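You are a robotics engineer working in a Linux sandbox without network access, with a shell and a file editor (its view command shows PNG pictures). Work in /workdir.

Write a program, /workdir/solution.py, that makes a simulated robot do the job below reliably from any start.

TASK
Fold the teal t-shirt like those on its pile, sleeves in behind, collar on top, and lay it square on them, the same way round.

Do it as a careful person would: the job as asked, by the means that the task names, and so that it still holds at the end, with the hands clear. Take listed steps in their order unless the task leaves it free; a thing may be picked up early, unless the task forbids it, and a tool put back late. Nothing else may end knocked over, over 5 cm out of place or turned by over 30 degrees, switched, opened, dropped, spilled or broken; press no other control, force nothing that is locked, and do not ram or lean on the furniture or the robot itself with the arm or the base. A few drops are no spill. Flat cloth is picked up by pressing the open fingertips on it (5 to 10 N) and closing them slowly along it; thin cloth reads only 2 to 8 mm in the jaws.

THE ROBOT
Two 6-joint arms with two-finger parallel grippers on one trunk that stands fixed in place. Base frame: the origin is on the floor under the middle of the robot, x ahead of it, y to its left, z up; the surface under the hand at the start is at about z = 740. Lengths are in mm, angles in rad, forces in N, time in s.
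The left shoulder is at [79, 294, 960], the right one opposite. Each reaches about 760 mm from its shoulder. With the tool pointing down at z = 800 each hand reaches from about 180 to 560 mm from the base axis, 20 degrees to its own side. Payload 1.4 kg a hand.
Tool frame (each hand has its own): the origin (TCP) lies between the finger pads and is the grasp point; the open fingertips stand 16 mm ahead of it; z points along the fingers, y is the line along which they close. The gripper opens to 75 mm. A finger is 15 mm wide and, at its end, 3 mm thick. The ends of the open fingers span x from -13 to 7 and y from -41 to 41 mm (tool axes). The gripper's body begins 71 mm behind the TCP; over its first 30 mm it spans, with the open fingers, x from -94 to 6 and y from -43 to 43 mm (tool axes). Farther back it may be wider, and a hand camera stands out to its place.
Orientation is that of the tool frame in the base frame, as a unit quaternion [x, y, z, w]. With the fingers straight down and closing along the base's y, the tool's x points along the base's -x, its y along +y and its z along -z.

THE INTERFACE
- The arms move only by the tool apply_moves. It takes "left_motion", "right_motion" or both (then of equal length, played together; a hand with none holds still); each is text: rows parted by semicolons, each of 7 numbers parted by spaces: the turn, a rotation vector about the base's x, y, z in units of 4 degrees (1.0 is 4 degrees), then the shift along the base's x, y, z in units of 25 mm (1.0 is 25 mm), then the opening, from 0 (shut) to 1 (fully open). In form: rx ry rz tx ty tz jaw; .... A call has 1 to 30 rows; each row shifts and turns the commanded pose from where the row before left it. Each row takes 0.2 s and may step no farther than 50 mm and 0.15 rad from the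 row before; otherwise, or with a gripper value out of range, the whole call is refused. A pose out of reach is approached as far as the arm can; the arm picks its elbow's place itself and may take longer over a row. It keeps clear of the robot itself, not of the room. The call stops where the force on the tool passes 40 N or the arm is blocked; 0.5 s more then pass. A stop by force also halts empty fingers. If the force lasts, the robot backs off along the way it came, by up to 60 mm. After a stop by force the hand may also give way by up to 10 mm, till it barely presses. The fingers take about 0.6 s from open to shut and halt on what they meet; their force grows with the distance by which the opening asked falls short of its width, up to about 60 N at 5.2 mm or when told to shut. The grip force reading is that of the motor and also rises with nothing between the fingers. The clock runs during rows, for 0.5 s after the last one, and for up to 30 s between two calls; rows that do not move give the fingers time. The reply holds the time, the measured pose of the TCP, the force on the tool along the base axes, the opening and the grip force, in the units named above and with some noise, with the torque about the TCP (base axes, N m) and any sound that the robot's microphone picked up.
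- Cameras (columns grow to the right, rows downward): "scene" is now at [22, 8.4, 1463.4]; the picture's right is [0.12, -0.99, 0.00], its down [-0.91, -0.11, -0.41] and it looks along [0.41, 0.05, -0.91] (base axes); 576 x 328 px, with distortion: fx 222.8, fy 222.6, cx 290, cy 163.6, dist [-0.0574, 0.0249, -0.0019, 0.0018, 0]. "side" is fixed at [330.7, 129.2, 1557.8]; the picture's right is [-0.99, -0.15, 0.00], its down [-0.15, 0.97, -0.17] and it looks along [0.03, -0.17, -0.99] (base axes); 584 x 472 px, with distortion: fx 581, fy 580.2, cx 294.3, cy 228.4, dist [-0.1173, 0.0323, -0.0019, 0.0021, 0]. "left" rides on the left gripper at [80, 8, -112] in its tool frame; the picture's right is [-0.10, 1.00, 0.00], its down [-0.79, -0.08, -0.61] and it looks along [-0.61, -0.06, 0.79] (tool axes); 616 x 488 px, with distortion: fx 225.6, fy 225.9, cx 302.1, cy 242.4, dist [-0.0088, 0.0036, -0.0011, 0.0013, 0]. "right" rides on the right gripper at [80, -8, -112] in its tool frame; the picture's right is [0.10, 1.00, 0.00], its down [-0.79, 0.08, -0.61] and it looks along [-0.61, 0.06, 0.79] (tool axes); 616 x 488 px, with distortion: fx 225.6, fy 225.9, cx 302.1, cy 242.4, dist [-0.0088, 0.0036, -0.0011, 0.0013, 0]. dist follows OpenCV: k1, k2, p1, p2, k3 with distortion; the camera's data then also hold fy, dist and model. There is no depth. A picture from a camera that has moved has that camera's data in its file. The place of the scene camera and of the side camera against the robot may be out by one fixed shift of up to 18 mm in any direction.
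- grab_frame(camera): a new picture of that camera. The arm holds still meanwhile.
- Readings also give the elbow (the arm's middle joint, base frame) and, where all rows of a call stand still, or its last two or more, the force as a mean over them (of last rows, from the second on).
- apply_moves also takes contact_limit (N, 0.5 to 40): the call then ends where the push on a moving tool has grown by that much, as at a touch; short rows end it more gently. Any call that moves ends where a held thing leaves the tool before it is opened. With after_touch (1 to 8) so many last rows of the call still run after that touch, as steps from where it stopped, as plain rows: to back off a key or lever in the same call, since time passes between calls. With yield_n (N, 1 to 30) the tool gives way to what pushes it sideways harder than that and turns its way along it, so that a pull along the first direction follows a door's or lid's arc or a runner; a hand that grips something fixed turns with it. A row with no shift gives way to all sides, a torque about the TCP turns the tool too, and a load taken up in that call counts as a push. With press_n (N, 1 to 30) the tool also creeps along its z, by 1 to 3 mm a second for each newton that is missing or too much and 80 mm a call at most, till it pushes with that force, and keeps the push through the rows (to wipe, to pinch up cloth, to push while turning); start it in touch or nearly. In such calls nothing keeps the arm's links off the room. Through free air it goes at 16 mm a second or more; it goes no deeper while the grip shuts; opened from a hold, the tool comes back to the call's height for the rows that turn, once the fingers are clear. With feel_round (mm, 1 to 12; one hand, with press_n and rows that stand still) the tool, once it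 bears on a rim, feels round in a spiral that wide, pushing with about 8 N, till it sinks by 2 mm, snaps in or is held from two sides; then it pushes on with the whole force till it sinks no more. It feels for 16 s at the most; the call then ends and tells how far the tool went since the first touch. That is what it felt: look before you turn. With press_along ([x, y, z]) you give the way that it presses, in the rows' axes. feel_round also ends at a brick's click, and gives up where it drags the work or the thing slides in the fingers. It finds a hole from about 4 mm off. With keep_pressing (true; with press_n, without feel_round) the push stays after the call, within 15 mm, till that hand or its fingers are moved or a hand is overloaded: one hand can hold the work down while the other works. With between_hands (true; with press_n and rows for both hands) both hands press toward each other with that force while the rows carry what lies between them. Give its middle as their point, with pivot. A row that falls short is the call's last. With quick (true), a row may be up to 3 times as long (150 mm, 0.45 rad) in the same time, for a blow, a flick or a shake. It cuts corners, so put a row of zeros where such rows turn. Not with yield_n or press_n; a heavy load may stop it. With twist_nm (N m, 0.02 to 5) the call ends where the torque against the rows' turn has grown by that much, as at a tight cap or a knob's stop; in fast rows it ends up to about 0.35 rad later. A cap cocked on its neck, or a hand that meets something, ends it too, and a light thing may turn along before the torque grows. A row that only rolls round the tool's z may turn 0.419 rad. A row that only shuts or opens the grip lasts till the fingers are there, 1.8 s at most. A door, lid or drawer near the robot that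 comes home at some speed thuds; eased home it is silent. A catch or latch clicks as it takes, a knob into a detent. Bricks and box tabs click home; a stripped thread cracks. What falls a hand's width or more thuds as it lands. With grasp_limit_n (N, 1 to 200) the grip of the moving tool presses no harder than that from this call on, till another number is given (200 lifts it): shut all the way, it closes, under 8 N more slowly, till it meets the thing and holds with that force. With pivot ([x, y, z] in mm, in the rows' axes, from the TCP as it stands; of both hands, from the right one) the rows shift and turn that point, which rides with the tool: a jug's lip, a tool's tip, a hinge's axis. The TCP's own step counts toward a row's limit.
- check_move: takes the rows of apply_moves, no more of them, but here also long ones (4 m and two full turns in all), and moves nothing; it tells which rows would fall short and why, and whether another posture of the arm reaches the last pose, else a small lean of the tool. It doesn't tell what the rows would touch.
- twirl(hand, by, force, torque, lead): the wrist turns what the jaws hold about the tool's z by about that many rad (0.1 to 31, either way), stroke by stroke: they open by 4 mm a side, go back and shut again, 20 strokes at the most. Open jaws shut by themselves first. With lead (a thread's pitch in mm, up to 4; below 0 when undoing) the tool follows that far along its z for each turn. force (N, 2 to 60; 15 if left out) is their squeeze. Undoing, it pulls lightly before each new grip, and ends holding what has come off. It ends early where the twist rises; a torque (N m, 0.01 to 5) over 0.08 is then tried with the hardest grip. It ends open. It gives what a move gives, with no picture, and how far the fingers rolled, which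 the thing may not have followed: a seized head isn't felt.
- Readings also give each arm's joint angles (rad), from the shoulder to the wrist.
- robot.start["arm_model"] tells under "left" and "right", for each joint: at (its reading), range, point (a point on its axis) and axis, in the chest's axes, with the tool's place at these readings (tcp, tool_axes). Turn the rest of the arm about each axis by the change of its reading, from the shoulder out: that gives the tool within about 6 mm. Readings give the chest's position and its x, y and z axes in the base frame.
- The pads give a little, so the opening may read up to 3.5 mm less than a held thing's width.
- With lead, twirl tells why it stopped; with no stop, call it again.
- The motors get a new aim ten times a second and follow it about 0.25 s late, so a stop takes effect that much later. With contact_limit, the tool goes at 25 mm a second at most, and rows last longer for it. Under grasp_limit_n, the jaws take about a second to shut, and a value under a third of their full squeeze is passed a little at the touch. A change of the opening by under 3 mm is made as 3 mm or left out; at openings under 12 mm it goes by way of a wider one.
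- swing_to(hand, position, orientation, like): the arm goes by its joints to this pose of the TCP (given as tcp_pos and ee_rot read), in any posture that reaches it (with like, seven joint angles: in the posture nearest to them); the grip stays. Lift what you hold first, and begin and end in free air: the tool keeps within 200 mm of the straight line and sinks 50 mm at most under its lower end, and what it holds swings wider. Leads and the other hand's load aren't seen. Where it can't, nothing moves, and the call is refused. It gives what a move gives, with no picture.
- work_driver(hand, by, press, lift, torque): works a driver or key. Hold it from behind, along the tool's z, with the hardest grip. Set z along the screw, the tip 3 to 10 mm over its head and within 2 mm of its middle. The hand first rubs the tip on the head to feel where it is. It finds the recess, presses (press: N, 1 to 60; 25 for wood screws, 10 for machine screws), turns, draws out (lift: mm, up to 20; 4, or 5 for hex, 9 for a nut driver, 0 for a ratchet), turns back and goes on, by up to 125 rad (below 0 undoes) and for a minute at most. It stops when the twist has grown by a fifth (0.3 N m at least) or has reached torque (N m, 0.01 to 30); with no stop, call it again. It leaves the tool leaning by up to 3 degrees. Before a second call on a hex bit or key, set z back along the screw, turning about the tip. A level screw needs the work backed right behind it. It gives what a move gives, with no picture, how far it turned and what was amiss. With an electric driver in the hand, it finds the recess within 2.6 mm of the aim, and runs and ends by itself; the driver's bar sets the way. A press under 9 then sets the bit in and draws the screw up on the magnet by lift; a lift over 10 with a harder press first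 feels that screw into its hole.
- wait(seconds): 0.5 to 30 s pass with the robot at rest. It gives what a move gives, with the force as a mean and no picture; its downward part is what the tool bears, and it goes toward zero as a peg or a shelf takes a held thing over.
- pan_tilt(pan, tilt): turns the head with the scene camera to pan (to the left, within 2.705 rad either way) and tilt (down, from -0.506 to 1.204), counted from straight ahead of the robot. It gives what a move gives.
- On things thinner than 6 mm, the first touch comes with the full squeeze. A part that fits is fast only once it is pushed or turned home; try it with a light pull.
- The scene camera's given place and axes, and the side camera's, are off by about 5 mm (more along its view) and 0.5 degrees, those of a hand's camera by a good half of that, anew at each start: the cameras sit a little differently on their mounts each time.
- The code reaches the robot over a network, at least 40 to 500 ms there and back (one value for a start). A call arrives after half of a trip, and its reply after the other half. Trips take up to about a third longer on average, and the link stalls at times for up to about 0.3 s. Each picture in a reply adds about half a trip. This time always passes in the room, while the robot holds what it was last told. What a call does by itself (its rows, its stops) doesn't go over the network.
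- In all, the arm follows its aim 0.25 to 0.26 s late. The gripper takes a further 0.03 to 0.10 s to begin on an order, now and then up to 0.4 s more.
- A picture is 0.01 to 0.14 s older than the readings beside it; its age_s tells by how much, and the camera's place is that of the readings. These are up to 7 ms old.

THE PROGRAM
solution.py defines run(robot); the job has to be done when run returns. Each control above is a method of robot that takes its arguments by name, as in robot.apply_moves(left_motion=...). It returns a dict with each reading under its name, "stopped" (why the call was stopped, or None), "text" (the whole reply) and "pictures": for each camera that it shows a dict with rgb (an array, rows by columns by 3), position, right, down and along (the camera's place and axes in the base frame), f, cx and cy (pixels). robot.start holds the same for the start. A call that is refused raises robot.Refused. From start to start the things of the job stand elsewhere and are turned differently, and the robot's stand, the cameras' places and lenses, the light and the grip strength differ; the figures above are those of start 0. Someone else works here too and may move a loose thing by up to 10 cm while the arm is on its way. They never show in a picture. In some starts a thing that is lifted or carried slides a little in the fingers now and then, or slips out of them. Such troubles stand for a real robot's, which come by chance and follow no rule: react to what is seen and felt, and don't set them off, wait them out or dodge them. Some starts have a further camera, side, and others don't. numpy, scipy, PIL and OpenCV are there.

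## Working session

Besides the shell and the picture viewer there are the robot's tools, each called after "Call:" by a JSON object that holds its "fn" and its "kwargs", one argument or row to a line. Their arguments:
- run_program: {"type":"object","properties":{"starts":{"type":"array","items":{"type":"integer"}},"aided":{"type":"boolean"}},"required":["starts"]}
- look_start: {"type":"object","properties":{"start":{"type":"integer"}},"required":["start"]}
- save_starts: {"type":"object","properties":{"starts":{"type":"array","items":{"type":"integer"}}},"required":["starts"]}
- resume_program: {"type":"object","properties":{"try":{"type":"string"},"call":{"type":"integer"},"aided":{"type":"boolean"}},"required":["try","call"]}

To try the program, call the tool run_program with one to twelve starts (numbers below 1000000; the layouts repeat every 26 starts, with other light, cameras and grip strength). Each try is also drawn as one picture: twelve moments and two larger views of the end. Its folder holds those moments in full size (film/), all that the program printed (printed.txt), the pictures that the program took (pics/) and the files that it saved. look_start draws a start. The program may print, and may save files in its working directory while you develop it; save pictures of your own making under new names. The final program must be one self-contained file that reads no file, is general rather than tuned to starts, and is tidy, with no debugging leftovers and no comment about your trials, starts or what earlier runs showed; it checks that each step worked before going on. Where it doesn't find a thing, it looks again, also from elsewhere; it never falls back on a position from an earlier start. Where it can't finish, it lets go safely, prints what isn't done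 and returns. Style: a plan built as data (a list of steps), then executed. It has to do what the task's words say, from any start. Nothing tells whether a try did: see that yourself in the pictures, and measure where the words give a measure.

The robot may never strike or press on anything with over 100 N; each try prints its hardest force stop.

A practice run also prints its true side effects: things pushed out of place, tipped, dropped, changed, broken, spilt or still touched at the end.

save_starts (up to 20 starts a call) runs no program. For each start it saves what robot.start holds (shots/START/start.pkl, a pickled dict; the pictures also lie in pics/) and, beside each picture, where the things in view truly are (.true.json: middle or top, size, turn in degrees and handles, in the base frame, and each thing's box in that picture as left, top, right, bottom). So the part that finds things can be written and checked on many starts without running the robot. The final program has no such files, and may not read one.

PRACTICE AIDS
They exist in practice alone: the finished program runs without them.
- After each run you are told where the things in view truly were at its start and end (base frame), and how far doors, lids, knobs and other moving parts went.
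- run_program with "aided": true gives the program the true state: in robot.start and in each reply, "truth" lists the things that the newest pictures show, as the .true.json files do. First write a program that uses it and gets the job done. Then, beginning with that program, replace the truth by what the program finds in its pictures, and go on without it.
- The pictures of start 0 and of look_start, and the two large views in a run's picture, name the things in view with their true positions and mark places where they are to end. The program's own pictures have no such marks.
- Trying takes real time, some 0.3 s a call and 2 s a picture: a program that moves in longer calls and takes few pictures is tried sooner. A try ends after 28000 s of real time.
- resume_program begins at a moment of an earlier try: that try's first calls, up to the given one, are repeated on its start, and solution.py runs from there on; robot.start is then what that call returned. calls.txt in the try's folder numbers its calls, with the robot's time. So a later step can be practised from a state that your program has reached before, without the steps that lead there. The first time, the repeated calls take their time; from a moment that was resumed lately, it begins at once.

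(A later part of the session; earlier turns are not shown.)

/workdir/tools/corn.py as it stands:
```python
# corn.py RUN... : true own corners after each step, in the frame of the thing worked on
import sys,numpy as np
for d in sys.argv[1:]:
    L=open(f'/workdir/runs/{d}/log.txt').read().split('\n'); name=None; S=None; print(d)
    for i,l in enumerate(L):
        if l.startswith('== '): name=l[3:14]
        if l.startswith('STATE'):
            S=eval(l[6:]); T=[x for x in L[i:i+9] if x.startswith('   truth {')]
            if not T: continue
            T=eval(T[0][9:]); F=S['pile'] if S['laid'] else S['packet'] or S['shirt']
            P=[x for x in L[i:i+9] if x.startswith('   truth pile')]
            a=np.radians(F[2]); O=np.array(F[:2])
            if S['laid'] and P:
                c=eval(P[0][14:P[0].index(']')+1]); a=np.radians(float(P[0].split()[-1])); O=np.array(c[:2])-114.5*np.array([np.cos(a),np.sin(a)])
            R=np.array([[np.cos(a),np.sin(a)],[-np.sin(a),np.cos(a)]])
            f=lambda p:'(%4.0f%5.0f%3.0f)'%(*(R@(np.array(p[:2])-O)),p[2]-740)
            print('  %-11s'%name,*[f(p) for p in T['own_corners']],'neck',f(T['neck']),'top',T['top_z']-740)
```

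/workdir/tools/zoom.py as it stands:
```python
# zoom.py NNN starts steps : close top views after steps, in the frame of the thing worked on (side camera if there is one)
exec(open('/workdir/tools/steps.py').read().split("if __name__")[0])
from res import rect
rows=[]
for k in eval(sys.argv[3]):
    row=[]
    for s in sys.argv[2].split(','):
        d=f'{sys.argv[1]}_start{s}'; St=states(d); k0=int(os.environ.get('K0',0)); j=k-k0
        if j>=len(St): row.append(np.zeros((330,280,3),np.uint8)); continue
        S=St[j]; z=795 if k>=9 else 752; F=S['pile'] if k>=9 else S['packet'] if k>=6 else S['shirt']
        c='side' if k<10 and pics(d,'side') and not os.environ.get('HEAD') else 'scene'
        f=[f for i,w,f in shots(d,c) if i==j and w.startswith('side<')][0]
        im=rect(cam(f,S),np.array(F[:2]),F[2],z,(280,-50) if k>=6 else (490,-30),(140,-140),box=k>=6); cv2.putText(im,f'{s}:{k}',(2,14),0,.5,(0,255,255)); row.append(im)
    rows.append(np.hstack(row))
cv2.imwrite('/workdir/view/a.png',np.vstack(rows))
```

```bash
cd /workdir && cat src/a_geom.py src/b_arm.py src/c_rig.py
```

```text
from collections import namedtuple
from contextlib import suppress
from functools import cache

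import cv2
import numpy as np
from scipy.optimize import least_squares
from scipy.spatial import cKDTree
from scipy.spatial.transform import Rotation as Rot

HANDS = ("left", "right")
SIDE = {"left": 1, "right": -1}
OTHER = {"left": "right", "right": "left"}
UP = np.array([0.0, 0.0, 1.0])
TABLE = 740.0           # nominal height of the table top
CLOTH = TABLE + 2       # height of the flat shirt's outline
PILE_TOP = TABLE + 42
JAW_MAX = 75.0


class Trouble(Exception):
    """A step cannot be finished."""


# ---------------------------------------------------------------- plane geometry

def vec(*values):
    return np.array(values, float)


def at(xy, z):
    return vec(xy[0], xy[1], z)


def heading(degrees):
    return vec(np.cos(np.radians(degrees)), np.sin(np.radians(degrees)))


def bearing(v):
    return float(np.degrees(np.arctan2(v[1], v[0])))


def wrap(degrees):
    return (degrees + 180) % 360 - 180


def turn(rotvec_degrees):
    return Rot.from_rotvec(np.radians(rotvec_degrees)).as_matrix()


def angle_between(a, b):
    """Angle in degrees between two rotation matrices."""
    return float(np.degrees(np.arccos(np.clip((np.sum(a * b) - 1) / 2, -1, 1))))


class Frame:
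    """A frame on the table: u runs from hem to collar, v to the left of that."""

    def __init__(self, origin, yaw):
        self.origin, self.yaw = vec(*origin[:2]), float(yaw)
        self.u, self.v = heading(yaw), heading(yaw + 90)

    def xy(self, u, v):
        return self.origin + u * self.u + v * self.v

    def to_world(self, uv):
        return self.origin + np.asarray(uv) @ np.array([self.u, self.v])

    def to_local(self, xy):
        return (np.asarray(xy)[..., :2] - self.origin) @ np.array([self.u, self.v]).T


class Outline:
    """A closed polygon that tells how far points lie outside it."""

    def __init__(self, corners):
        self.corners = np.array(corners, float)
        following = np.roll(self.corners, -1, 0)
        area = np.sum(self.corners[:, 0] * following[:, 1] - self.corners[:, 1] * following[:, 0])
        points, normals = [], []
        for a, b in zip(self.corners, following):
            length = np.linalg.norm(b - a)
            count = max(1, int(length))
            points.append(a + np.outer((np.arange(count) + 0.5) / count, b - a))
            normals.append(np.tile(np.sign(area) * vec(b[1] - a[1], a[0] - b[0]) / length, (count, 1)))
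        self.points, self.normals = np.vstack(points), np.vstack(normals)
        self.tree = cKDTree(self.points)

    def distance(self, points):
        gap, nearest = self.tree.query(points)
        across = np.sum((points - self.points[nearest]) * self.normals[nearest], 1)
        return np.where(gap > 2, np.sign(across) * gap, across)


def joined(left_half, right_half):
    return Outline(left_half + [(u, -v) for u, v in right_half[::-1] if v])


# The flat shirt, from the middle of its hem: hem corner, armpit, cuff, shoulder, collar.
SHIRT_HALF = [(0, 166.5), (262, 167.5), (249, 204), (340, 261), (375, 206), (410, 142),
              (428, 98), (438, 74), (452, 54), (441, 35), (436, 0)]
CORNER_HALF = [(0, 82), (250, 160)] + SHIRT_HALF[2:]    # with the hem's corner turned in
STRIP_HALF = [(0, 84), (425, 94)] + SHIRT_HALF[-4:]     # with the whole side folded in
SHIRT = joined(SHIRT_HALF, SHIRT_HALF)
# A folded shirt, from the middle of its folded edge.
LENGTH, WIDTH = 229.0, 189.0
FOLDED = joined(*[[(3, 70), (8, 80), (100, 86), (195, 91), (210, 88), (217, 68), (226, 60), (219, 40), (215, 0)]] * 2)
BOX = joined(*[[(0, WIDTH / 2), (LENGTH, WIDTH / 2)]] * 2)


def middle(folded):
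    return folded.xy(LENGTH / 2, 0)


def around(centre, yaw):
    """The frame of a folded shirt with its middle at a place."""
    return Frame(centre - LENGTH / 2 * heading(yaw), yaw)

# ---------------------------------------------------------------- the arm

ARM_BASE = {"left": vec(60, 300, 960), "right": vec(60, -300, 960)}
SHOULDER, UPPER_ARM, FOREARM, WRIST, ELBOW_BEND = 20.0, 264.0, 252.3, 74.0, 1.811
WRIST_TO_TIP = vec(43.6, 0, 182.5)      # in tool axes; poses below are those of the fingertips
TCP_TO_TIP, TIP_TO_CAMERA = vec(0, 0, 16), vec(80, 0, -128)
JOINT_LIMITS = np.array([(-2.5, 2.5), (-1.5, 2.05), (0.25, 3.05), (-1.53, 1.53), (-1.5, 1.5), (-2.06, 2.06)])
PLATE = (vec(-100, -430, 840), vec(162, 430, 895))      # the robot's own mounting plate
# Balls that cover the hand, in tool axes from the fingertips: body, fingers, camera.
HAND_BALLS = np.array([(-44, 0, -141, 36), (-44, 25, -104, 34), (-44, -25, -104, 34), (-25, 0, -61, 28),
                       (85, 0, -136, 22), (35, 0, -156, 12)], float)
FINGERS_DOWN = np.diag([-1.0, 1.0, -1.0])


def hand_pose(yaw, lean=0.0, toward=0.0):
    """Tool axes: fingers down, closing across `yaw`, then pointed by `lean` degrees to the bearing `toward`."""
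    return turn(lean * at(heading(toward - 90), 0)) @ turn(yaw * UP) @ FINGERS_DOWN


def forward(hand, q):
    """Fingertip position, tool axes and the places of shoulder, elbow, wrist and hand root."""
    out, across = vec(np.cos(q[0]), np.sin(q[0]), 0), vec(-np.sin(q[0]), np.cos(q[0]), 0)
    rise, pitch = ELBOW_BEND - q[1] - q[2], np.pi - q[1] - q[2] - q[3]
    down, ahead = np.sin(pitch) * out - np.cos(pitch) * UP, np.cos(pitch) * out + np.sin(pitch) * UP
    shoulder = ARM_BASE[hand] + SHOULDER * out
    elbow = shoulder + UPPER_ARM * (np.sin(q[1]) * out + np.cos(q[1]) * UP)
    wrist = elbow + FOREARM * (np.cos(rise) * out + np.sin(rise) * UP)
    root = wrist + WRIST * down
    z = np.cos(q[4]) * down + np.sin(q[4]) * across
    beside = np.cos(q[4]) * across - np.sin(q[4]) * down
    axes = np.array([np.sin(q[5]) * beside - np.cos(q[5]) * ahead, np.cos(q[5]) * beside + np.sin(q[5]) * ahead, z]).T
    return root + axes @ WRIST_TO_TIP, axes, (shoulder, elbow, wrist, root, root + 50 * ahead)


def inverse(hand, tip, axes):
    """Joint angles for a pose, and by how many mm the arm could stretch farther."""
    root = tip - axes @ WRIST_TO_TIP - ARM_BASE[hand]
    swing = np.arctan2(root[1], root[0])
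    out, across = vec(np.cos(swing), np.sin(swing), 0), vec(-np.sin(swing), np.cos(swing), 0)
    pitch = np.arctan2(axes[:, 2] @ out, -axes[2, 2])
    ahead = np.cos(pitch) * out + np.sin(pitch) * UP
    r, z = root @ out - WRIST * np.sin(pitch) - SHOULDER, root[2] + WRIST * np.cos(pitch)
    spare = UPPER_ARM + FOREARM - np.hypot(r, z)
    span = UPPER_ARM + FOREARM - max(spare, 0.01)
    lift = np.arctan2(z, r) + np.arccos(np.clip((UPPER_ARM**2 + span**2 - FOREARM**2) / (2 * UPPER_ARM * span), -1, 1))
    rise = np.arctan2(z - UPPER_ARM * np.sin(lift), r - UPPER_ARM * np.cos(lift))
    shoulder = np.pi / 2 - lift
    elbow = ELBOW_BEND - rise - shoulder
    return vec(swing, shoulder, elbow, np.pi - pitch - shoulder - elbow,
               np.arcsin(np.clip(axes[:, 2] @ across, -1, 1)),
               np.arctan2(axes[:, 1] @ ahead, -axes[:, 0] @ ahead)), spare


def joint_error(q, model):
    """True minus read joint angles: a zero offset each, and the shoulder's and elbow's sag."""
    elbow_load = np.cos(ELBOW_BEND - q[1] - q[2]) + 0.35 * np.sin(q[1] + q[2] + q[3])
    return np.radians(model[:6] + vec(0, model[6] * (1.4 * np.sin(q[1]) + elbow_load), model[7] * elbow_load, 0, 0, 0))


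def balls(hand, q):
    """Rows of x, y, z, radius that cover the arm beyond its shoulder."""
    tip, axes, (shoulder, elbow, wrist, root, motor) = forward(hand, q)
    arm = [(*(shoulder + (elbow - shoulder) * f), 45) for f in (0.5, 0.75)] + [(*elbow, 58)]
    arm += [(*(elbow + (wrist - elbow) * f), 42) for f in (0.25, 0.5, 0.75, 1)] + [(*root, 40), (*motor, 42)]
    return np.vstack([arm, np.c_[tip + HAND_BALLS[:, :3] @ axes.T, HAND_BALLS[:, 3]]])


def gap_between(a, b):
    return float(np.min(np.linalg.norm(a[:, None, :3] - b[None, :, :3], axis=2) - a[:, None, 3] - b[None, :, 3]))


def slack(hand, tip, axes, floor=TABLE):
    """The room, in mm, that a pose leaves to the arm's limits, the plate and the floor, beyond a safe margin."""
    q, spare = inverse(hand, tip, axes)
    body = balls(hand, q)
    outside = np.maximum(np.maximum(PLATE[0] - body[:, :3], body[:, :3] - PLATE[1]), 0)
    return min(spare - 16,
               200 * np.min(np.minimum(q - JOINT_LIMITS[:, 0], JOINT_LIMITS[:, 1] - q)) - 24,
               np.min(np.linalg.norm(outside, axis=1) - body[:, 3]) - 18,
               np.min(body[:, 2] - body[:, 3]) - floor - 8)


# ---------------------------------------------------------------- moving the hands

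class Rig:
    """Moves the hands between true poses. A waypoint is (fingertips, tool axes, opening in mm)."""

    def __init__(self, robot):
        self.robot, self.reply = robot, robot.start
        self.model = {h: np.zeros(14) for h in HANDS}      # joint errors (8) and the camera's seat (6)
        self.aim = {h: self.reading(h) for h in HANDS}
        self.opening = {h: float(self.reply[h + "_gripper_width"]) for h in HANDS}

    def reading(self, hand):
        axes = Rot.from_quat(self.reply[hand + "_ee_rot"]).as_matrix()
        return vec(*self.reply[hand + "_tcp_pos"]) + axes @ TCP_TO_TIP, axes

    def to_true(self, hand, tip, axes):
        q = inverse(hand, tip, axes)[0]
        return forward(hand, q + joint_error(q, self.model[hand]))[:2]

    def to_read(self, hand, tip, axes):
        q = inverse(hand, tip, axes)[0]
        return forward(hand, q - joint_error(q - joint_error(q, self.model[hand]), self.model[hand]))[:2]

    def pose(self, hand):
        """The true pose that the hand was last sent to."""
        return self.to_true(hand, *self.aim[hand])

    def measured(self, hand):
        return self.to_true(hand, *self.reading(hand))

    def holds(self, hand, least=0.6):
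        """Whether the shut jaws have cloth of some thickness between them."""
        return self.opening[hand] == 0 and self.reply[hand + "_gripper_width"] > least

    def squeezes(self, hand):
        return self.reply[hand + "_grasp_force"] > 2.5

    def push(self, hand):
        return self.reply[hand + "_ft_force"][2]

    def resync(self, hands):
        for hand in hands:
            self.aim[hand] = self.reading(hand)

    def play(self, rows, **options):
        """Sends rows of (fingertips, axes, opening) as the motors read them. False if the arm fell short."""
        count = len(next(iter(rows.values())))
        for first in range(0, count, 30):
            motions = {}
            for hand, poses in rows.items():
                lines = []
                for tip, axes, opening in poses[first:first + 30]:
                    old_tip, old_axes = self.aim[hand]
                    spin = Rot.from_matrix(axes @ old_axes.T).as_rotvec(degrees=True) / 4
                    shift = (tip - old_tip - (axes - old_axes) @ TCP_TO_TIP) / 25
                    lines.append(" ".join(f"{x:.4f}" for x in (*spin, *shift, min(1, opening / JAW_MAX))))
                    self.aim[hand], self.opening[hand] = (tip, axes), opening
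                motions[hand + "_motion"] = "; ".join(lines)
            self.reply = self.robot.apply_moves(**motions, **options)
            short = [h for h in rows if h + " hand out of reach" in self.reply["text"]]
            if self.reply["stopped"] or short:
                self.resync(rows if self.reply["stopped"] else short)
                return False
        return True

    def move(self, ways, step=40.0, hold=0, **options):
        """Takes the hands together through their waypoints, straight from each to the next."""
        rows = {h: [] for h in ways}
        last = {h: self.aim[h] for h in ways}
        for k in range(max(map(len, ways.values()))):
            goal = {h: way[min(k, len(way) - 1)] for h, way in ways.items()}
            read = {h: self.to_read(h, *goal[h][:2]) for h in ways}
            count = int(np.ceil(max(1, *(max(np.linalg.norm(read[h][0] - last[h][0]) / step,
                                             angle_between(read[h][1], last[h][1]) / 8) for h in ways))))
            for h in ways:
                spin = Rot.from_matrix(read[h][1] @ last[h][1].T).as_rotvec(degrees=True)
                rows[h] += [(last[h][0] + f * (read[h][0] - last[h][0]), turn(f * spin) @ last[h][1], goal[h][2])
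                            for f in np.arange(1, count + 1) / count]
            last = read
        return self.play({h: r + r[-1:] * hold for h, r in rows.items()}, **options)

    def swing_way(self, hand, goal):
        """Waypoints to a goal by an even turn of all joints, raised where that would come too low."""
        start = inverse(hand, *self.pose(hand))[0]
        end = inverse(hand, *goal[:2])[0]
        ends = [forward(hand, q)[0] for q in (start, end)]
        lowest = min(ends[0][2], ends[1][2], TABLE + 110) - 5
        fine = np.linspace(0, 1, 41)
        for raised in np.arange(0, 0.6, 0.1):
            poses = [forward(hand, start + f * (end - start) - vec(0, raised * np.sin(np.pi * f), 0, 0, 0, 0))[:2]
                     for f in fine]
            if all(tip[2] > lowest and slack(hand, tip, axes) > -14 for tip, axes in poses[4:-4:2]):
                break
        else:
            poses = [forward(hand, start + f * (end - start))[:2] for f in fine]
        rows = np.cumsum([0] + [max(np.linalg.norm(b[0] - a[0]) / 42, angle_between(a[1], b[1]) / 7.3)
                                for a, b in zip(poses, poses[1:])])
        count = max(1, int(np.ceil(rows[-1])))
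        joints = np.array([inverse(hand, *p)[0] for p in poses])
        return [(*forward(hand, vec(*(np.interp(r, rows, column) for column in joints.T)))[:2], goal[2])
                for r in np.arange(1, count + 1) / count * rows[-1]]

    def swing(self, goals, hold=0):
        """Takes the hands through free air to their goals, and makes sure that they have arrived."""
        for _ in range(3):
            self.move({h: self.swing_way(h, goal) for h, goal in goals.items()}, step=46, hold=hold)
            goals = {h: goal for h, goal in goals.items() if not self.is_at(h, goal)}
            if not goals:
                return
        raise Trouble("the %s hand cannot get to its place" % next(iter(goals)))

    def is_at(self, hand, goal):
        tip, axes = self.measured(hand)
        return np.linalg.norm(tip - goal[0]) < 12 and angle_between(axes, goal[1]) < 4

    def progress(self, hand, way):
        """The number of the waypoint to which the hand is nearest."""
        tip = self.measured(hand)[0]
        return int(np.argmin([np.linalg.norm(waypoint[0] - tip) for waypoint in way]))

    def park(self, hands=HANDS):
        """Moves the hands to the sides, where they hide nothing from the head's camera."""
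        goals = {}
        for hand in hands:
            outward = 35 if hand == "left" else -72
            goals[hand] = (at(ARM_BASE[hand][:2] + 270 * heading(outward), 950), hand_pose(outward), 40)
        self.swing(goals)

    def picture(self, camera):
        return self.robot.grab_frame(camera=camera)["pictures"][camera]
```

```bash
cd /workdir && cat src/d_vision.py src/e_carry.py dev/hook.py; ls tools dev
```

```text
# ---------------------------------------------------------------- seeing

class View:
    """A picture with its camera's place. Finds the teal cloth and its edges against the table."""

    def __init__(self, picture):
        self.rgb = np.asarray(picture["rgb"], np.float32)
        self.position = vec(*picture["position"])
        self.axes = np.array([picture[k] for k in ("right", "down", "along")], float).T
        self.lens = np.array([[picture["f"], 0, picture["cx"]], [0, picture.get("fy", picture["f"]), picture["cy"]], [0, 0, 1]])
        self.dist = vec(*picture.get("dist", np.zeros(5)))
        red, green, blue = cv2.split(cv2.GaussianBlur(self.rgb, (0, 0), 0.7))
        self.light = (red + green + blue) / 3
        tealness, warmth = (green - red) / (green + red + 20), (red - blue) / (red + blue + 20)
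        cloth = (tealness > 0.08) & (blue > 0.7 * green) & (blue < 1.25 * green)
        cloth = cv2.morphologyEx(cloth.astype(np.uint8), cv2.MORPH_OPEN, np.ones((3, 3))) > 0
        beside = (cv2.dilate(cloth.astype(np.uint8), np.ones((19, 19))) > 0) & (tealness < 0.02) & (warmth > 0.05)
        if cloth.sum() < 50 or beside.sum() < 50:
            self.teal = np.full(red.shape, -1, np.float32)
            self.wood = self.garment = self.motif = np.zeros(red.shape, bool)
            return
        high, low = np.median(tealness[cloth]), np.median(tealness[beside])
        self.teal = (2 * tealness - high - low) / (high - low)       # +1 on the cloth, -1 on the table
        self.teal[cv2.dilate(cloth.astype(np.uint8), np.ones((5, 5))) == 0] = -1
        self.wood = (warmth > 0.45 * np.median(warmth[beside])) & (self.light > 0.45 * np.median(self.light[beside]))
        self.motif = filled(self.teal > 0, cv2.convexHull) & (self.teal < 0) & (blue > 1.25 * np.median(blue[beside]))
        self.garment = filled((self.teal > 0) | self.motif)
        self.wood &= ~self.garment

    def edge_pixels(self):
        """Places in the picture where the cloth ends and the table shows beside it."""
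        fine = cv2.resize(self.teal, None, fx=3, fy=3, interpolation=cv2.INTER_LINEAR)
        found = [np.zeros((0, 2))]
        for contour in cv2.findContours((fine > 0).astype(np.uint8), cv2.RETR_EXTERNAL, cv2.CHAIN_APPROX_NONE)[0]:
            if cv2.contourArea(contour) < 2500:
                continue
            line = (contour[:, 0] + 0.5) / 3 - 0.5
            along = np.roll(line, -5, 0) - np.roll(line, 5, 0)
            outward = np.c_[-along[:, 1], along[:, 0]] / np.maximum(np.linalg.norm(along, axis=1), 1e-6)[:, None]
            column, row = np.round(line + 3.5 * outward).astype(int).T
            inside = (column > 0) & (row > 0) & (column < self.teal.shape[1] - 1) & (row < self.teal.shape[0] - 1)
            inside[inside] = self.wood[row[inside], column[inside]]
            found.append((line + outward / 6)[inside][::2])
        return np.vstack(found)

    def rays(self, pixels):
        """Directions of pixels in the camera's axes."""
        if not len(pixels):
            return np.zeros((0, 3))
        flat = cv2.undistortPoints(np.asarray(pixels, float)[:, None], self.lens, self.dist)[:, 0]
        return np.c_[flat, np.ones(len(flat))]

    def pixels(self, points):
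        x, y, z = np.moveaxis((points - self.position) @ self.axes, -1, 0)
        x, y = x / np.maximum(z, 1), y / np.maximum(z, 1)
        r = np.minimum(x * x + y * y, 4)
        k1, k2, p1, p2, k3 = self.dist
        scale = 1 + r * (k1 + r * (k2 + r * k3))
        return np.stack([self.lens[0, 2] + self.lens[0, 0] * (x * scale + 2 * p1 * x * y + p2 * (r + 2 * x * x)),
                         self.lens[1, 2] + self.lens[1, 1] * (y * scale + 2 * p2 * x * y + p1 * (r + 2 * y * y))], -1)

    def edges(self, z=CLOTH):
        """The cloth's edge points, taken to lie at height z."""
        return meet_level(self.position, self.rays(self.edge_pixels()) @ self.axes.T, z)[0]

    def sample(self, image, xy, z, outside=0.0):
        """An image's values at an array of points at height z."""
        where = self.pixels(np.concatenate([xy, np.full(xy.shape[:-1] + (1,), z)], -1)).astype(np.float32)
        return cv2.remap(np.asarray(image, np.float32), where[..., 0], where[..., 1], cv2.INTER_LINEAR,
                         borderMode=cv2.BORDER_CONSTANT, borderValue=outside)


def filled(mask, shape=lambda contour: contour):
    """A mask with each of its patches filled out to its outline, or to a shape made from that."""
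    result = np.zeros(mask.shape, np.uint8)
    for contour in cv2.findContours(mask.astype(np.uint8), cv2.RETR_EXTERNAL, cv2.CHAIN_APPROX_SIMPLE)[0]:
        cv2.fillPoly(result, [shape(contour)], 1)
    return result > 0


def meet_level(origin, directions, z):
    """Where rays meet the level z, and how long they are there."""
    depth = (z - origin[2]) / np.minimum(directions[:, 2], -0.05)
    return origin[:2] + directions[:, :2] * depth[:, None], depth * np.linalg.norm(directions, axis=1)


def find_motif(view, z):
    """The middle of the largest patch of bright print on the cloth, taken to lie at height z."""
    places = grid(Frame((0, 0), 0), np.arange(150, 950, 2.0), np.arange(-850, 500, 2.0))
    patches = (view.sample(view.motif, places, z) > 0.5).astype(np.uint8)
    _, labels = cv2.connectedComponents(cv2.morphologyEx(patches, cv2.MORPH_CLOSE, np.ones((7, 7))))
    sizes = np.bincount(labels.ravel())[1:]
    if not len(sizes) or sizes.max() < 250:
        raise Trouble("no pile of folded shirts is in view")
    return places[labels == np.argmax(sizes) + 1].mean(0)


def grid(frame, us, vs):
    return frame.to_world(np.stack(np.meshgrid(us, vs, indexing="ij"), -1))


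def search(view, outline, z, ignore=None, yaws=range(-180, 180, 6)):
    """The frame in which an outline is best filled with cloth and free of it around, and how well (up to 1)."""
    cell, world = 5.0, Frame((0, 0), 0)
    xs, ys = np.arange(-150, 1250, cell), np.arange(-1150, 1000, cell)
    places = grid(world, xs, ys)
    seen = view.sample(np.where(view.garment, 1, np.where(view.wood, -1, 0)), places, z)
    if ignore is not None:
        seen[ignore(places)] = 0
    centre = (outline.corners.min(0) + outline.corners.max(0)) / 2
    radius = int(np.max(np.linalg.norm(outline.corners - centre, axis=1)) / cell) + 7
    best = (-np.inf, None)
    for yaw in yaws:
        shape = np.zeros((2 * radius + 1,) * 2, np.uint8)
        corners = Frame((0, 0), yaw).to_world(outline.corners - centre) / cell + radius
        cv2.fillPoly(shape, [np.round(corners[:, ::-1]).astype(np.int32)], 1)
        kernel = 2.0 * shape - cv2.dilate(shape, np.ones((11, 11)))
        _, score, _, (j, i) = cv2.minMaxLoc(cv2.matchTemplate(seen, kernel.astype(np.float32), cv2.TM_CCORR))
        score /= np.abs(kernel).sum()
        if score > best[0]:
            best = (score, Frame(Frame(places[i + radius, j + radius], yaw).xy(*-centre), yaw))
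    return best[1], best[0]


def robust_fit(residuals, start, scales):
    """Least squares that heeds outliers less and less."""
    for scale in scales:
        result = least_squares(residuals, start, loss="cauchy", f_scale=scale, max_nfev=12)
        start = result.x
    return result


def fit_frame(points, outline, guess, scales, elastic=False):
    """The frame in which an outline runs through the points. An elastic one may be wider or narrower at either end."""
    def residuals(x):
        local = Frame(x[:2], x[2]).to_local(points)
        local[:, 1] /= 1 + elastic * (x[3] + x[4] * local[:, 0] / LENGTH) / 100
        return np.r_[outline.distance(local), 0.2 * x[3:]]

    x = robust_fit(residuals, vec(*guess.origin, guess.yaw, 0, 0), scales).x
    return Frame(x[:2], x[2])


def thinned(rows, count):
    return rows[np.linspace(0, len(rows) - 1, min(count, len(rows))).astype(int)]


def fit_pile(view, guess, motif, top, tie):
    """The frames of the pile's upper and lower shirt, from their joint outline and the middle of the print.

    `tie` is the weight given to their lying alike."""
    rays = view.rays(view.edge_pixels()) @ view.axes.T
    upper, lower = (meet_level(view.position, rays, z)[0] for z in (top - 8, TABLE + 9))
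    near = np.minimum(FOLDED.distance(guess.to_local(upper)), FOLDED.distance(guess.to_local(lower))) < 30
    if near.sum() < 80:
        raise Trouble("the pile is not in plain view")
    upper, lower = thinned(upper[near], 200), thinned(lower[near], 200)

    def residuals(x):
        above, below = around(x[:2], x[2]), around(x[3:5], x[5])
        gaps = np.minimum(FOLDED.distance(above.to_local(upper)), FOLDED.distance(below.to_local(lower)))
        return np.r_[gaps, np.full(40, above.to_local(motif)[1]), np.tile((x[:3] - x[3:]) * (1, 1, 3) * tie / 4, 16)]

    x = robust_fit(residuals, np.tile([*middle(guess), guess.yaw], 2), (12, 3)).x
    return around(x[:2], x[2]), around(x[3:5], x[5])


def camera_over_shirt(view, shirt, prior):
    """The camera's place and axes in the shirt's frame, from its outline, with their covariance; None if unsure."""
    rays = view.rays(view.edge_pixels())
    points, depth = meet_level(view.position, rays @ view.axes.T, CLOTH)
    rays = thinned(rays[(np.abs(SHIRT.distance(shirt.to_local(points))) < 25 + depth * prior[1] / 25) & (depth < 1200)], 220)
    if len(rays) < 60:
        return None
    back = turn(-shirt.yaw * UP)
    position, axes = back @ (view.position - at(shirt.origin, 0)), back @ view.axes

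    def residuals(x):
        points, depth = meet_level(position + x[:3], rays @ (turn(x[3:]) @ axes).T, CLOTH)
        return np.r_[SHIRT.distance(points) * view.lens[0, 0] / depth, x[:3] / prior[0], x[3:] / prior[1]]

    result = robust_fit(residuals, np.zeros(6), (15, 4, 0.7))
    if np.mean(np.abs(result.fun[:-6]) < 0.8) < 0.6:
        return None
    return position + result.x[:3], turn(result.x[3:]) @ axes, 2 * np.linalg.inv(result.jac.T @ result.jac)


# ---------------------------------------------------------------- calibration

ARM_PRIOR = vec(0.9, 2, 2.5, 3, 1.6, 3, 0.5, 0.4, 3, 2, 3, 0.3, 0.3, 0.3)
ARM_USUAL = vec(0, -1, 1, -1.5, 0, 0, 0.4, 0.2, 0, 0, 0, 0, 0, 0)
HEAD_PRIOR = vec(11, 11, 11, 0.5, 0.5, 0.5)


def hand_camera(hand, read, view, model):
    """The true place and axes of a hand's camera, given the pose that the motors read."""
    q = inverse(hand, *read)[0]
    tip, axes, _ = forward(hand, q + joint_error(q, model))
    return (tip + axes @ (read[1].T @ (view.position - read[0]) + model[8:11]),
            axes @ turn(model[11:14]) @ read[1].T @ view.axes)


def calibrate(head_view, shirt, sights):
    """Fits the errors of both arms and of the head's camera to views of the flat shirt.

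    A sight is (hand, pose as read, view, result of camera_over_shirt)."""
    head = camera_over_shirt(head_view, shirt, (12, 0.6))
    if head is None:
        raise Trouble("the shirt's outline is not that of a t-shirt lying flat")

    def whitener(seen, noise):
        return np.linalg.inv(np.linalg.cholesky(seen[2] + np.diag(np.repeat(noise, 3) ** 2)))

    def misfit(position, axes, frame, seen):
        back = turn(-frame[2] * UP)
        return np.r_[back @ (position - at(frame, 0)) - seen[0],
                     Rot.from_matrix(back @ axes @ seen[1].T).as_rotvec(degrees=True)]

    head_weight, weights = whitener(head, (0.2, 0.02)), [whitener(s[3], (1.8, 0.3)) for s in sights]

    def residuals(x):
        models = {"left": x[9:23], "right": x[23:37]}
        parts = [head_weight @ misfit(head_view.position + x[3:6], turn(x[6:9]) @ head_view.axes, x[:3], head)]
        parts += [weight @ misfit(*hand_camera(hand, read, view, models[hand]), x[:3], seen)
                  for (hand, read, view, seen), weight in zip(sights, weights)]
        return np.concatenate(parts + [x[3:9] / HEAD_PRIOR] + [(m - ARM_USUAL) / ARM_PRIOR for m in models.values()])

    x = least_squares(residuals, np.r_[shirt.origin, shirt.yaw, np.zeros(6), ARM_USUAL, ARM_USUAL],
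                      loss="soft_l1", f_scale=2, x_scale="jac", max_nfev=12).x
    return {"left": x[9:23], "right": x[23:37]}, x[3:9], Frame(x[:2], x[2])



# ---------------------------------------------------------------- pinching and carrying

class Grip:
    """A pinch: one finger stays on `spot` while the other closes on it from the bearing `outward`."""

    def __init__(self, spot, outward, axes, opening, z=TABLE):
        self.spot, self.outward, self.axes, self.opening, self.z = spot, heading(outward), axes, opening, z

    def waypoint(self, height):
        return at(self.spot + self.outward * self.opening / 2, self.z + heel(self.axes) + height), self.axes, self.opening

    def deeper(self, by):
        outward = bearing(self.outward)
        return Grip(self.spot - by * self.outward, outward, dipped(self.axes, outward, by / 5), self.opening, self.z)


def dipped(axes, outward, degrees):
    """Tool axes with the outer finger lowered, so that it doesn't ride over the cloth's edge."""
    return turn(degrees * at(heading(outward + 90), 0)) @ axes


def heel(axes):
    """How far the corners of leaning fingertips stand below their middle."""
    return max(13 * axes[2, 0], -7 * axes[2, 0])


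def room(hand, tips, axes):
    return min(slack(hand, tip, axes) for tip in tips)


def room_along(ways):
    return min(slack(hand, *waypoint[:2]) for hand, way in ways.items() for waypoint in way)


def best_of(choices, room_of):
    """The first choice that leaves room, or else the least cramped one."""
    best = (-np.inf, None)
    for choice in choices:
        space = room_of(choice)
        if space >= 0:
            return choice
        if space > best[0]:
            best = (space, choice)
    return best[1]


def fitting(hand, tips, choices):
    """The first of some tool axes with which the hand gets to all the places."""
    return best_of(choices, lambda axes: room(hand, tips, axes))


def nearest_first(values, wish):
    return sorted(values, key=lambda value: abs(value - wish))


def pinch_axes(hand, tips, yaw, outward, dip, lean=0):
    """Tool axes that lean only about the line between the fingertips, as near to `lean` as can be."""
    return fitting(hand, tips, (dipped(hand_pose(yaw, t, yaw), outward, dip) for t in nearest_first(range(-40, 52, 2), lean)))


LEANS = np.array([hand_pose(0, t, d) @ FINGERS_DOWN.T for t in range(0, 60, 5) for d in range(0, 360, 15) if t or not d])


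def free_axes(hand, tips, yaw, wish):
    """Tool axes of a given yaw, leaning any way, as near to the wish as can be."""
    choices = LEANS @ hand_pose(yaw)
    return fitting(hand, tips, choices[np.argsort(-np.sum(choices * wish, (1, 2)))])


def rolled_axes(hand, tips, axes, line, wish=0):
    """Tool axes turned about a level line, as near to the wished angle as can be. That doesn't twist a held edge."""
    return fitting(hand, tips, (turn(-t * at(line, 0)) @ axes for t in nearest_first(range(-40, 64, 2), wish)))


def arc(start, end, count, height=0.5):
    """Waypoints with shut jaws along half an ellipse, `height` times as high as half its span."""
    (a, axes), (b, last_axes) = start, end
    spin = Rot.from_matrix(last_axes @ axes.T).as_rotvec(degrees=True)
    way = []
    for f in np.arange(1, count + 1) / count:
        tip = a + (b - a) * (1 - np.cos(np.pi * f)) / 2
        tip[2] = a[2] + (b[2] - a[2]) * min(1, f * 2.6) + height * np.linalg.norm((b - a)[:2]) / 2 * np.sin(np.pi * f)
        way.append((tip, turn(f * spin) @ axes, 0))
    return way


def glide(start, end, f):
    """The frame a part f of the way from one frame to another, by an even turn about one point."""
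    swing = wrap(end.yaw - start.yaw)
    chord = f * np.sinc(f * swing / 360) / np.sinc(swing / 360) * (end.origin - start.origin)
    return Frame(Frame(start.origin, (f - 1) * swing / 2).xy(*chord), start.yaw + f * swing)


def apart(a, b):
    """How far the middles of two folded shirts lie apart, and by how many degrees they differ."""
    return np.linalg.norm(middle(a) - middle(b)), abs(wrap(a.yaw - b.yaw))


def clearance(outline, frame, pile):
    return BOX.distance(pile.to_local(frame.to_world(outline.points[::10]))).min()


# ================= DEV ONLY
import time as _time, builtins as _b
np.set_printoptions(precision=1, suppress=True, linewidth=250)
_LOG = open('log.txt', 'w')
def log(*a): _b.print(*a, file=_LOG, flush=True)
def print(*a): log('PRINT', *a); _b.print(*a)
class Spy:
    def __init__(s, robot, n0=0): s.r = robot; s.start = robot.start; s.Refused = robot.Refused; s.n = n0; s.truth = robot.start.get('truth'); s.job = None
    def __getattr__(s, name):
        f = getattr(s.r, name)
        def call(**k):
            import sys
            fr = sys._getframe(1); who = []
            while fr and len(who) < 5:
                if fr.f_code.co_name not in ('play', 'move', 'picture', '<dictcomp>', '<listcomp>'): who.append(fr.f_code.co_name)
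                fr = fr.f_back
            L = f(**k); s.n += 1; s.truth = L.get('truth', s.truth)
            o = f"[{s.n}] {'<'.join(who[:2])} {k.get('camera', '')}"
            if 't' in L:
                o += f" t={L['t']:.0f}"
                for h in HANDS:
                    if h + '_motion' in k:
                        rig = s.job.rig; R = Rot.from_quat(L[h + '_ee_rot']).as_matrix(); p = np.array(L[h + '_tcp_pos']) + R @ TCP_TO_TIP
                        o += f" |{h[0]}{k[h + '_motion'].count(';') + 1} {rig.to_true(h, p, R)[0].round()} e{(p - rig.aim[h][0]).round()} F{np.round(L[h + '_ft_force'])} w{L[h + '_gripper_width']} g{L[h + '_grasp_force']:.0f}".replace('. ', ' ').replace('.]', ']')
                        ae = angle_between(R, rig.aim[h][1])
                        if ae > 3: o += f" A{ae:.0f} q{np.round(L[h + '_joint angles'], 2).tolist()} want{inverse(h, *rig.aim[h])[0].round(2).tolist()}"
                if L.get('stopped'): o += ' STOP ' + str(L['stopped'])
                for l in L['text'].split('\n'):
                    if not l.startswith(('stops so', 't:', 'left_', 'right_', 'left joints', 'right joints', 'chest', 'head pan')) and l.strip() and not L.get('stopped'): o += '\n     >> ' + l[:200]
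            log(o)
            return L
        return call
FR=('shirt','packet','pile','base','home')
def say(job):
    sp = job.rig.robot
    log('   est', '; '.join(f"{k} {(getattr(job,k).origin if k in ('shirt','packet') else middle(getattr(job,k))).round()} {getattr(job,k).yaw:.0f}" for k in FR if getattr(job,k,None)))
    for t in sp.truth or []:
        if t['name'] == 'teal t-shirt': log('   truth', {k: t[k] for k in ('own_corners', 'neck', 'top_z') if k in t})
        elif t['name'].startswith('folded'): log('   truth pile', t['centre'], t['yaw']+90)
def dump(job):
    log('STATE', repr(dict(model={h: job.rig.model[h].round(3).tolist() for h in HANDS}, head=job.head_error.round(3).tolist(),
        **{k:getattr(job,k) and [*getattr(job,k).origin.round(1).tolist(), round(float(getattr(job,k).yaw), 2)] for k in FR}, halves={h:[SHIRT_HALF,CORNER_HALF,STRIP_HALF].index(job.halves[h]) for h in HANDS}, n=job.rig.robot.n, laid=job.laid,
        aim={h: (job.rig.aim[h][0].round(3).tolist(), Rot.from_matrix(job.rig.aim[h][1]).as_quat().round(6).tolist()) for h in HANDS})))
def restore(job, S):
    job.rig.model = {h: np.array(S['model'][h]) for h in HANDS}; job.head_error = np.array(S['head']); job.halves={h:[SHIRT_HALF,CORNER_HALF,STRIP_HALF][f] for h,f in S['halves'].items()}
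    for k in FR: setattr(job,k,S[k] and Frame(S[k][:2],S[k][2]))
    job.rig.aim = {h: (np.array(S['aim'][h][0]), Rot.from_quat(S['aim'][h][1]).as_matrix()) for h in HANDS}; job.rig.robot.n = S['n']; job.calibrated = True; job.head_pose = HEAD_POSES[0]; job.laid = S.get('laid', False)
def side(job):
    job.rig.picture('scene'); _T=job.rig.robot.r.wait(seconds=0.5); job.rig.robot.n+=1; job.rig.robot.truth=_T.get('truth',job.rig.robot.truth)
    try: job.rig.picture('side')
    except Exception as e: pass
def dev_run(robot, plan, S=None):
    t0 = _time.time(); sp = Spy(robot); job = sp.job = Job(sp)
    if S: restore(job, S)
    say(job)
    for step in plan:
        log('==', step.name); c = _time.process_time()
        def done(job, *a, f=step.is_done):
            r = f(job, *a); log('   done?', r); say(job); return r
        try: ok = carry_out(job, step._replace(is_done=done))
        except Exception as e:
            import traceback; log(traceback.format_exc()); _b.print('BUG', step.name, repr(e)[:100]); break
        dump(job); side(job); say(job); log('   cpu %.1f' % (_time.process_time() - c))
        if not ok: log('FAILED'); _b.print('FAILED', step.name); break
    log('wall', _time.time() - t0)
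    return job
def run(robot): dev_run(robot, PLAN)
def top_pic(job, name):
    job.top_outline(); v=job.top_view
    P=grid(job.pile,np.arange(275,-45,-1.),np.arange(140,-140,-1.))
    im=cv2.remap(v.rgb[:,:,::-1].astype(np.uint8), *np.moveaxis(v.pixels(np.dstack([P,np.full(P.shape[:2],PILE_TOP+10)])).astype(np.float32),-1,0), cv2.INTER_CUBIC)
    cv2.imwrite(name+'.png',im)
    import pickle; pickle.dump(dict(rgb=v.rgb.astype(np.uint8),position=v.position,right=v.axes[:,0],down=v.axes[:,1],along=v.axes[:,2],f=v.lens[0,0],fy=v.lens[1,1],cx=v.lens[0,2],cy=v.lens[1,2],dist=v.dist,pile=[*job.pile.origin,job.pile.yaw]),open(name+'.pkl','wb'))
def _lay(job, f=Job.lay_on_pile):
    f(job); top_pic(job,'top1')
PLAN=[s._replace(act=_lay) if s.act is Job.lay_on_pile else s for s in PLAN]
dev:
S0.py
arm.py
base.py
cal.pkl
e1.py
e2.py
e3.py
e4.py
e5.py
fake.py
hook.py
kin.py
lib.py
log.txt
mkall.py
mkres.py
old2_e_job.py
old_e_job.py
prim.py
v.py
which.py
x1.py
x10.py
x11.py
x12.py
x13.py
x14.py
x15.py
x16.py
x2.py
x3.py
x4.py
x5.py
x6.py
x7.py
x8.py
x9.py

tools:
brief.sh
calfit.py
calfit2.py
camerr.py
corn.py
dry.py
fin.py
flat.py
flat2.py
half.sh
hang.py
hem.py
lay.py
lays.py
mont.py
pinches.py
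res.py
sec.sh
seq.py
sheet.py
show.py
steps.py
t_cal.py
tab.py
top.py
tops.py
touch.py
view.sh
widths.py
zoom.py
```

```bash
cd /workdir && cat tools/lays.py tools/fin.py tools/view.sh tools/hem.py | head -120; ls runs/047_start43; tail -n 12 runs/047_start43/log.txt | cut -c1-400
```

```text
exec(open('/workdir/tools/steps.py').read().split("if __name__")[0])
from res import rect
ims=[]
for d in sys.argv[1:]:
    F=pics(d,'scene'); S=states(d)[-1]; row=[cv2.resize(cv2.imread(f)[50:230,200:380],(330,330),interpolation=cv2.INTER_CUBIC) for f in F[-3:-1]]
    c='side' if pics(d,'side') else 'scene'
    row.append(rect(cam(pics(d,c)[-1],S),np.array(S['pile'][:2]),S['pile'][2],795,(280,-50),(140,-140))); ims.append(np.hstack(row))
    print(d,*[re.sub(' +',' ',l[:170]) for l in open(f'runs/{d}/log.txt') if 'slack' in l or 'pinch<' in l and '8 [' in l or 'STOP' in l or 'TROU' in l],sep='')
    print(*[l for l in open(f'runs/{d}/log.txt') if 'truth' in l or ' est ' in l][-4:],sep='')
ims+=[0*ims[0]]*(len(ims)%2 if len(ims)>1 else 0)
cv2.imwrite('view/a.png',ims[0] if len(ims)==1 else np.vstack([np.hstack(ims[i:i+2]) for i in range(0,len(ims),2)]))
# fin.py RUN... : the packet after the lay (side camera if any, else head) and at the end (head), in the pile's frame
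exec(open('/workdir/tools/steps.py').read().split("if __name__")[0])
from res import rect
rows=[[],[]]
for d in sys.argv[1:]:
    St=states(d); names=[l[3:] for l in open(f'/workdir/runs/{d}/log.txt') if l.startswith('== ')]
    j=[i for i,n in enumerate(names) if n.startswith('lay') and i<len(St)]
    for r,k in enumerate((j[0],len(St)-1) if j else (None,None)):
        if k is None: rows[r].append(np.zeros((300,260,3),np.uint8)); continue
        S=St[k]; c='side' if r==0 and pics(d,'side') else 'scene'
        f=[f for i,w,f in shots(d,c) if i==k and w.startswith('side<')][0]
        im=rect(cam(f,S),np.array(S['pile'][:2]),S['pile'][2],793,(268,-32),(130,-130)); cv2.putText(im,d.split('start')[1],(2,14),0,.5,(0,255,255)); rows[r].append(im)
if os.environ.get('ONE'):
    R=rows[0]; n=int(os.environ['ONE']); R+=[0*R[0]]*(-len(R)%n); rows=[R[i:i+n] for i in range(0,len(R),n)]
im=np.vstack([np.hstack(r) for r in rows]); k=float(os.environ.get('K',1)); cv2.imwrite('/workdir/view/a.png',cv2.resize(im,None,fx=k,fy=k,interpolation=cv2.INTER_AREA))
#!/bin/bash
# view.sh NNN [step] [scale]: strips (or that step) over the top views after the lay
cd /workdir; S=$(ls -d runs/$1_* | sed 's/.*start//' | sort -n | paste -sd,); python3 tools/zoom.py $1 $S "[${2:-5}]" && python3 -c "
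import cv2,numpy as np,os
b=cv2.imread('view/a.png');S=[$S];a=np.hstack([cv2.imread(f'runs/$1_start{s}/top1.png') if os.path.exists(f'runs/$1_start{s}/top1.png') else np.zeros((320,280,3),np.uint8) for s in S])
for i in range(len(S)): cv2.rectangle(a,(46+280*i,46),(234+280*i,275),(0,0,255),1)
im=np.vstack([b,a]);k=${3:-.55};cv2.imwrite('view/a.png',cv2.resize(im,None,fx=k,fy=k,interpolation=cv2.INTER_AREA))"
# hem.py NNN : hem corners' v relative to the neck: strip, halved, turned, laid (pile's left first)
import sys,subprocess,glob,re
for d in sorted(glob.glob(f'/workdir/runs/{sys.argv[1]}_start*'),key=lambda d:int(d.split('start')[1])):
    o=subprocess.run(['python3','/workdir/tools/corn.py',d.split('/')[-1]],capture_output=True,text=True).stdout.split('\n'); s='%3s'%d.split('start')[1]
    for k in ('fold the ri','fold the he','turn the fo','lay the shi'):
        for l in o:
            if l.strip().startswith(k):
                P=[[float(x) for x in re.findall(r'-?\d+',m)] for m in re.findall(r'\((.*?)\)',l)]; g=1 if k[0]=='l' else -1
                s+=' | %4.0f%5.0f c%4.0f%4.0f'%tuple(g*(P[i][1]-P[4][1]) for i in range(4))
                if k[0]=='l': s+=' neck %.0f %.0f'%(P[4][0],P[4][1])
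    print(s)
calls.txt
film
film.png
log.txt
pics
printed.txt
solution.py
top1.pkl
top1.png
   truth {'own_corners': [[469.0, -537.0, 786.0], [439.0, -586.0, 787.0], [446.0, -474.0, 806.0], [386.0, -570.0, 800.0]], 'neck': [474.0, -555.0, 785.0], 'top_z': 817.0}
   truth pile [388.0, -488.0, 771.0] -20.0
   truth pile [395.0, -494.0, 750.0] -20.0
STATE {'model': {'left': [0.6, -0.528, 0.818, -1.22, 0.217, 1.932, 0.591, 0.062, -5.261, 4.476, 0.661, 0.2, -0.018, 0.547], 'right': [0.324, -0.528, 0.093, -4.025, 0.538, -2.914, 0.673, 0.147, -2.032, -1.757, -3.463, -0.592, -0.172, -0.572]}, 'head': [-2.785, 0.022, -12.725, -0.004, 0.488, 0.061], 'shirt': [259.3, -0.6, 1.04], 'packet': [542.9, 59.1, -193.1], 'pile': [292.6, -461.5, -22.04], 'base
[219] side<dev_run scene
[221] side<dev_run side
   est shirt [259.  -1.] 1; packet [543.  59.] -193; pile [ 399. -504.] -22; base [ 406. -492.] -22; home [ 402. -485.] -19
   truth {'own_corners': [[469.0, -537.0, 786.0], [439.0, -586.0, 787.0], [446.0, -474.0, 806.0], [386.0, -570.0, 800.0]], 'neck': [474.0, -555.0, 785.0], 'top_z': 817.0}
   truth pile [388.0, -488.0, 771.0] -20.0
   truth pile [395.0, -494.0, 750.0] -20.0
   cpu 0.7
wall 2113.6888542175293
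```

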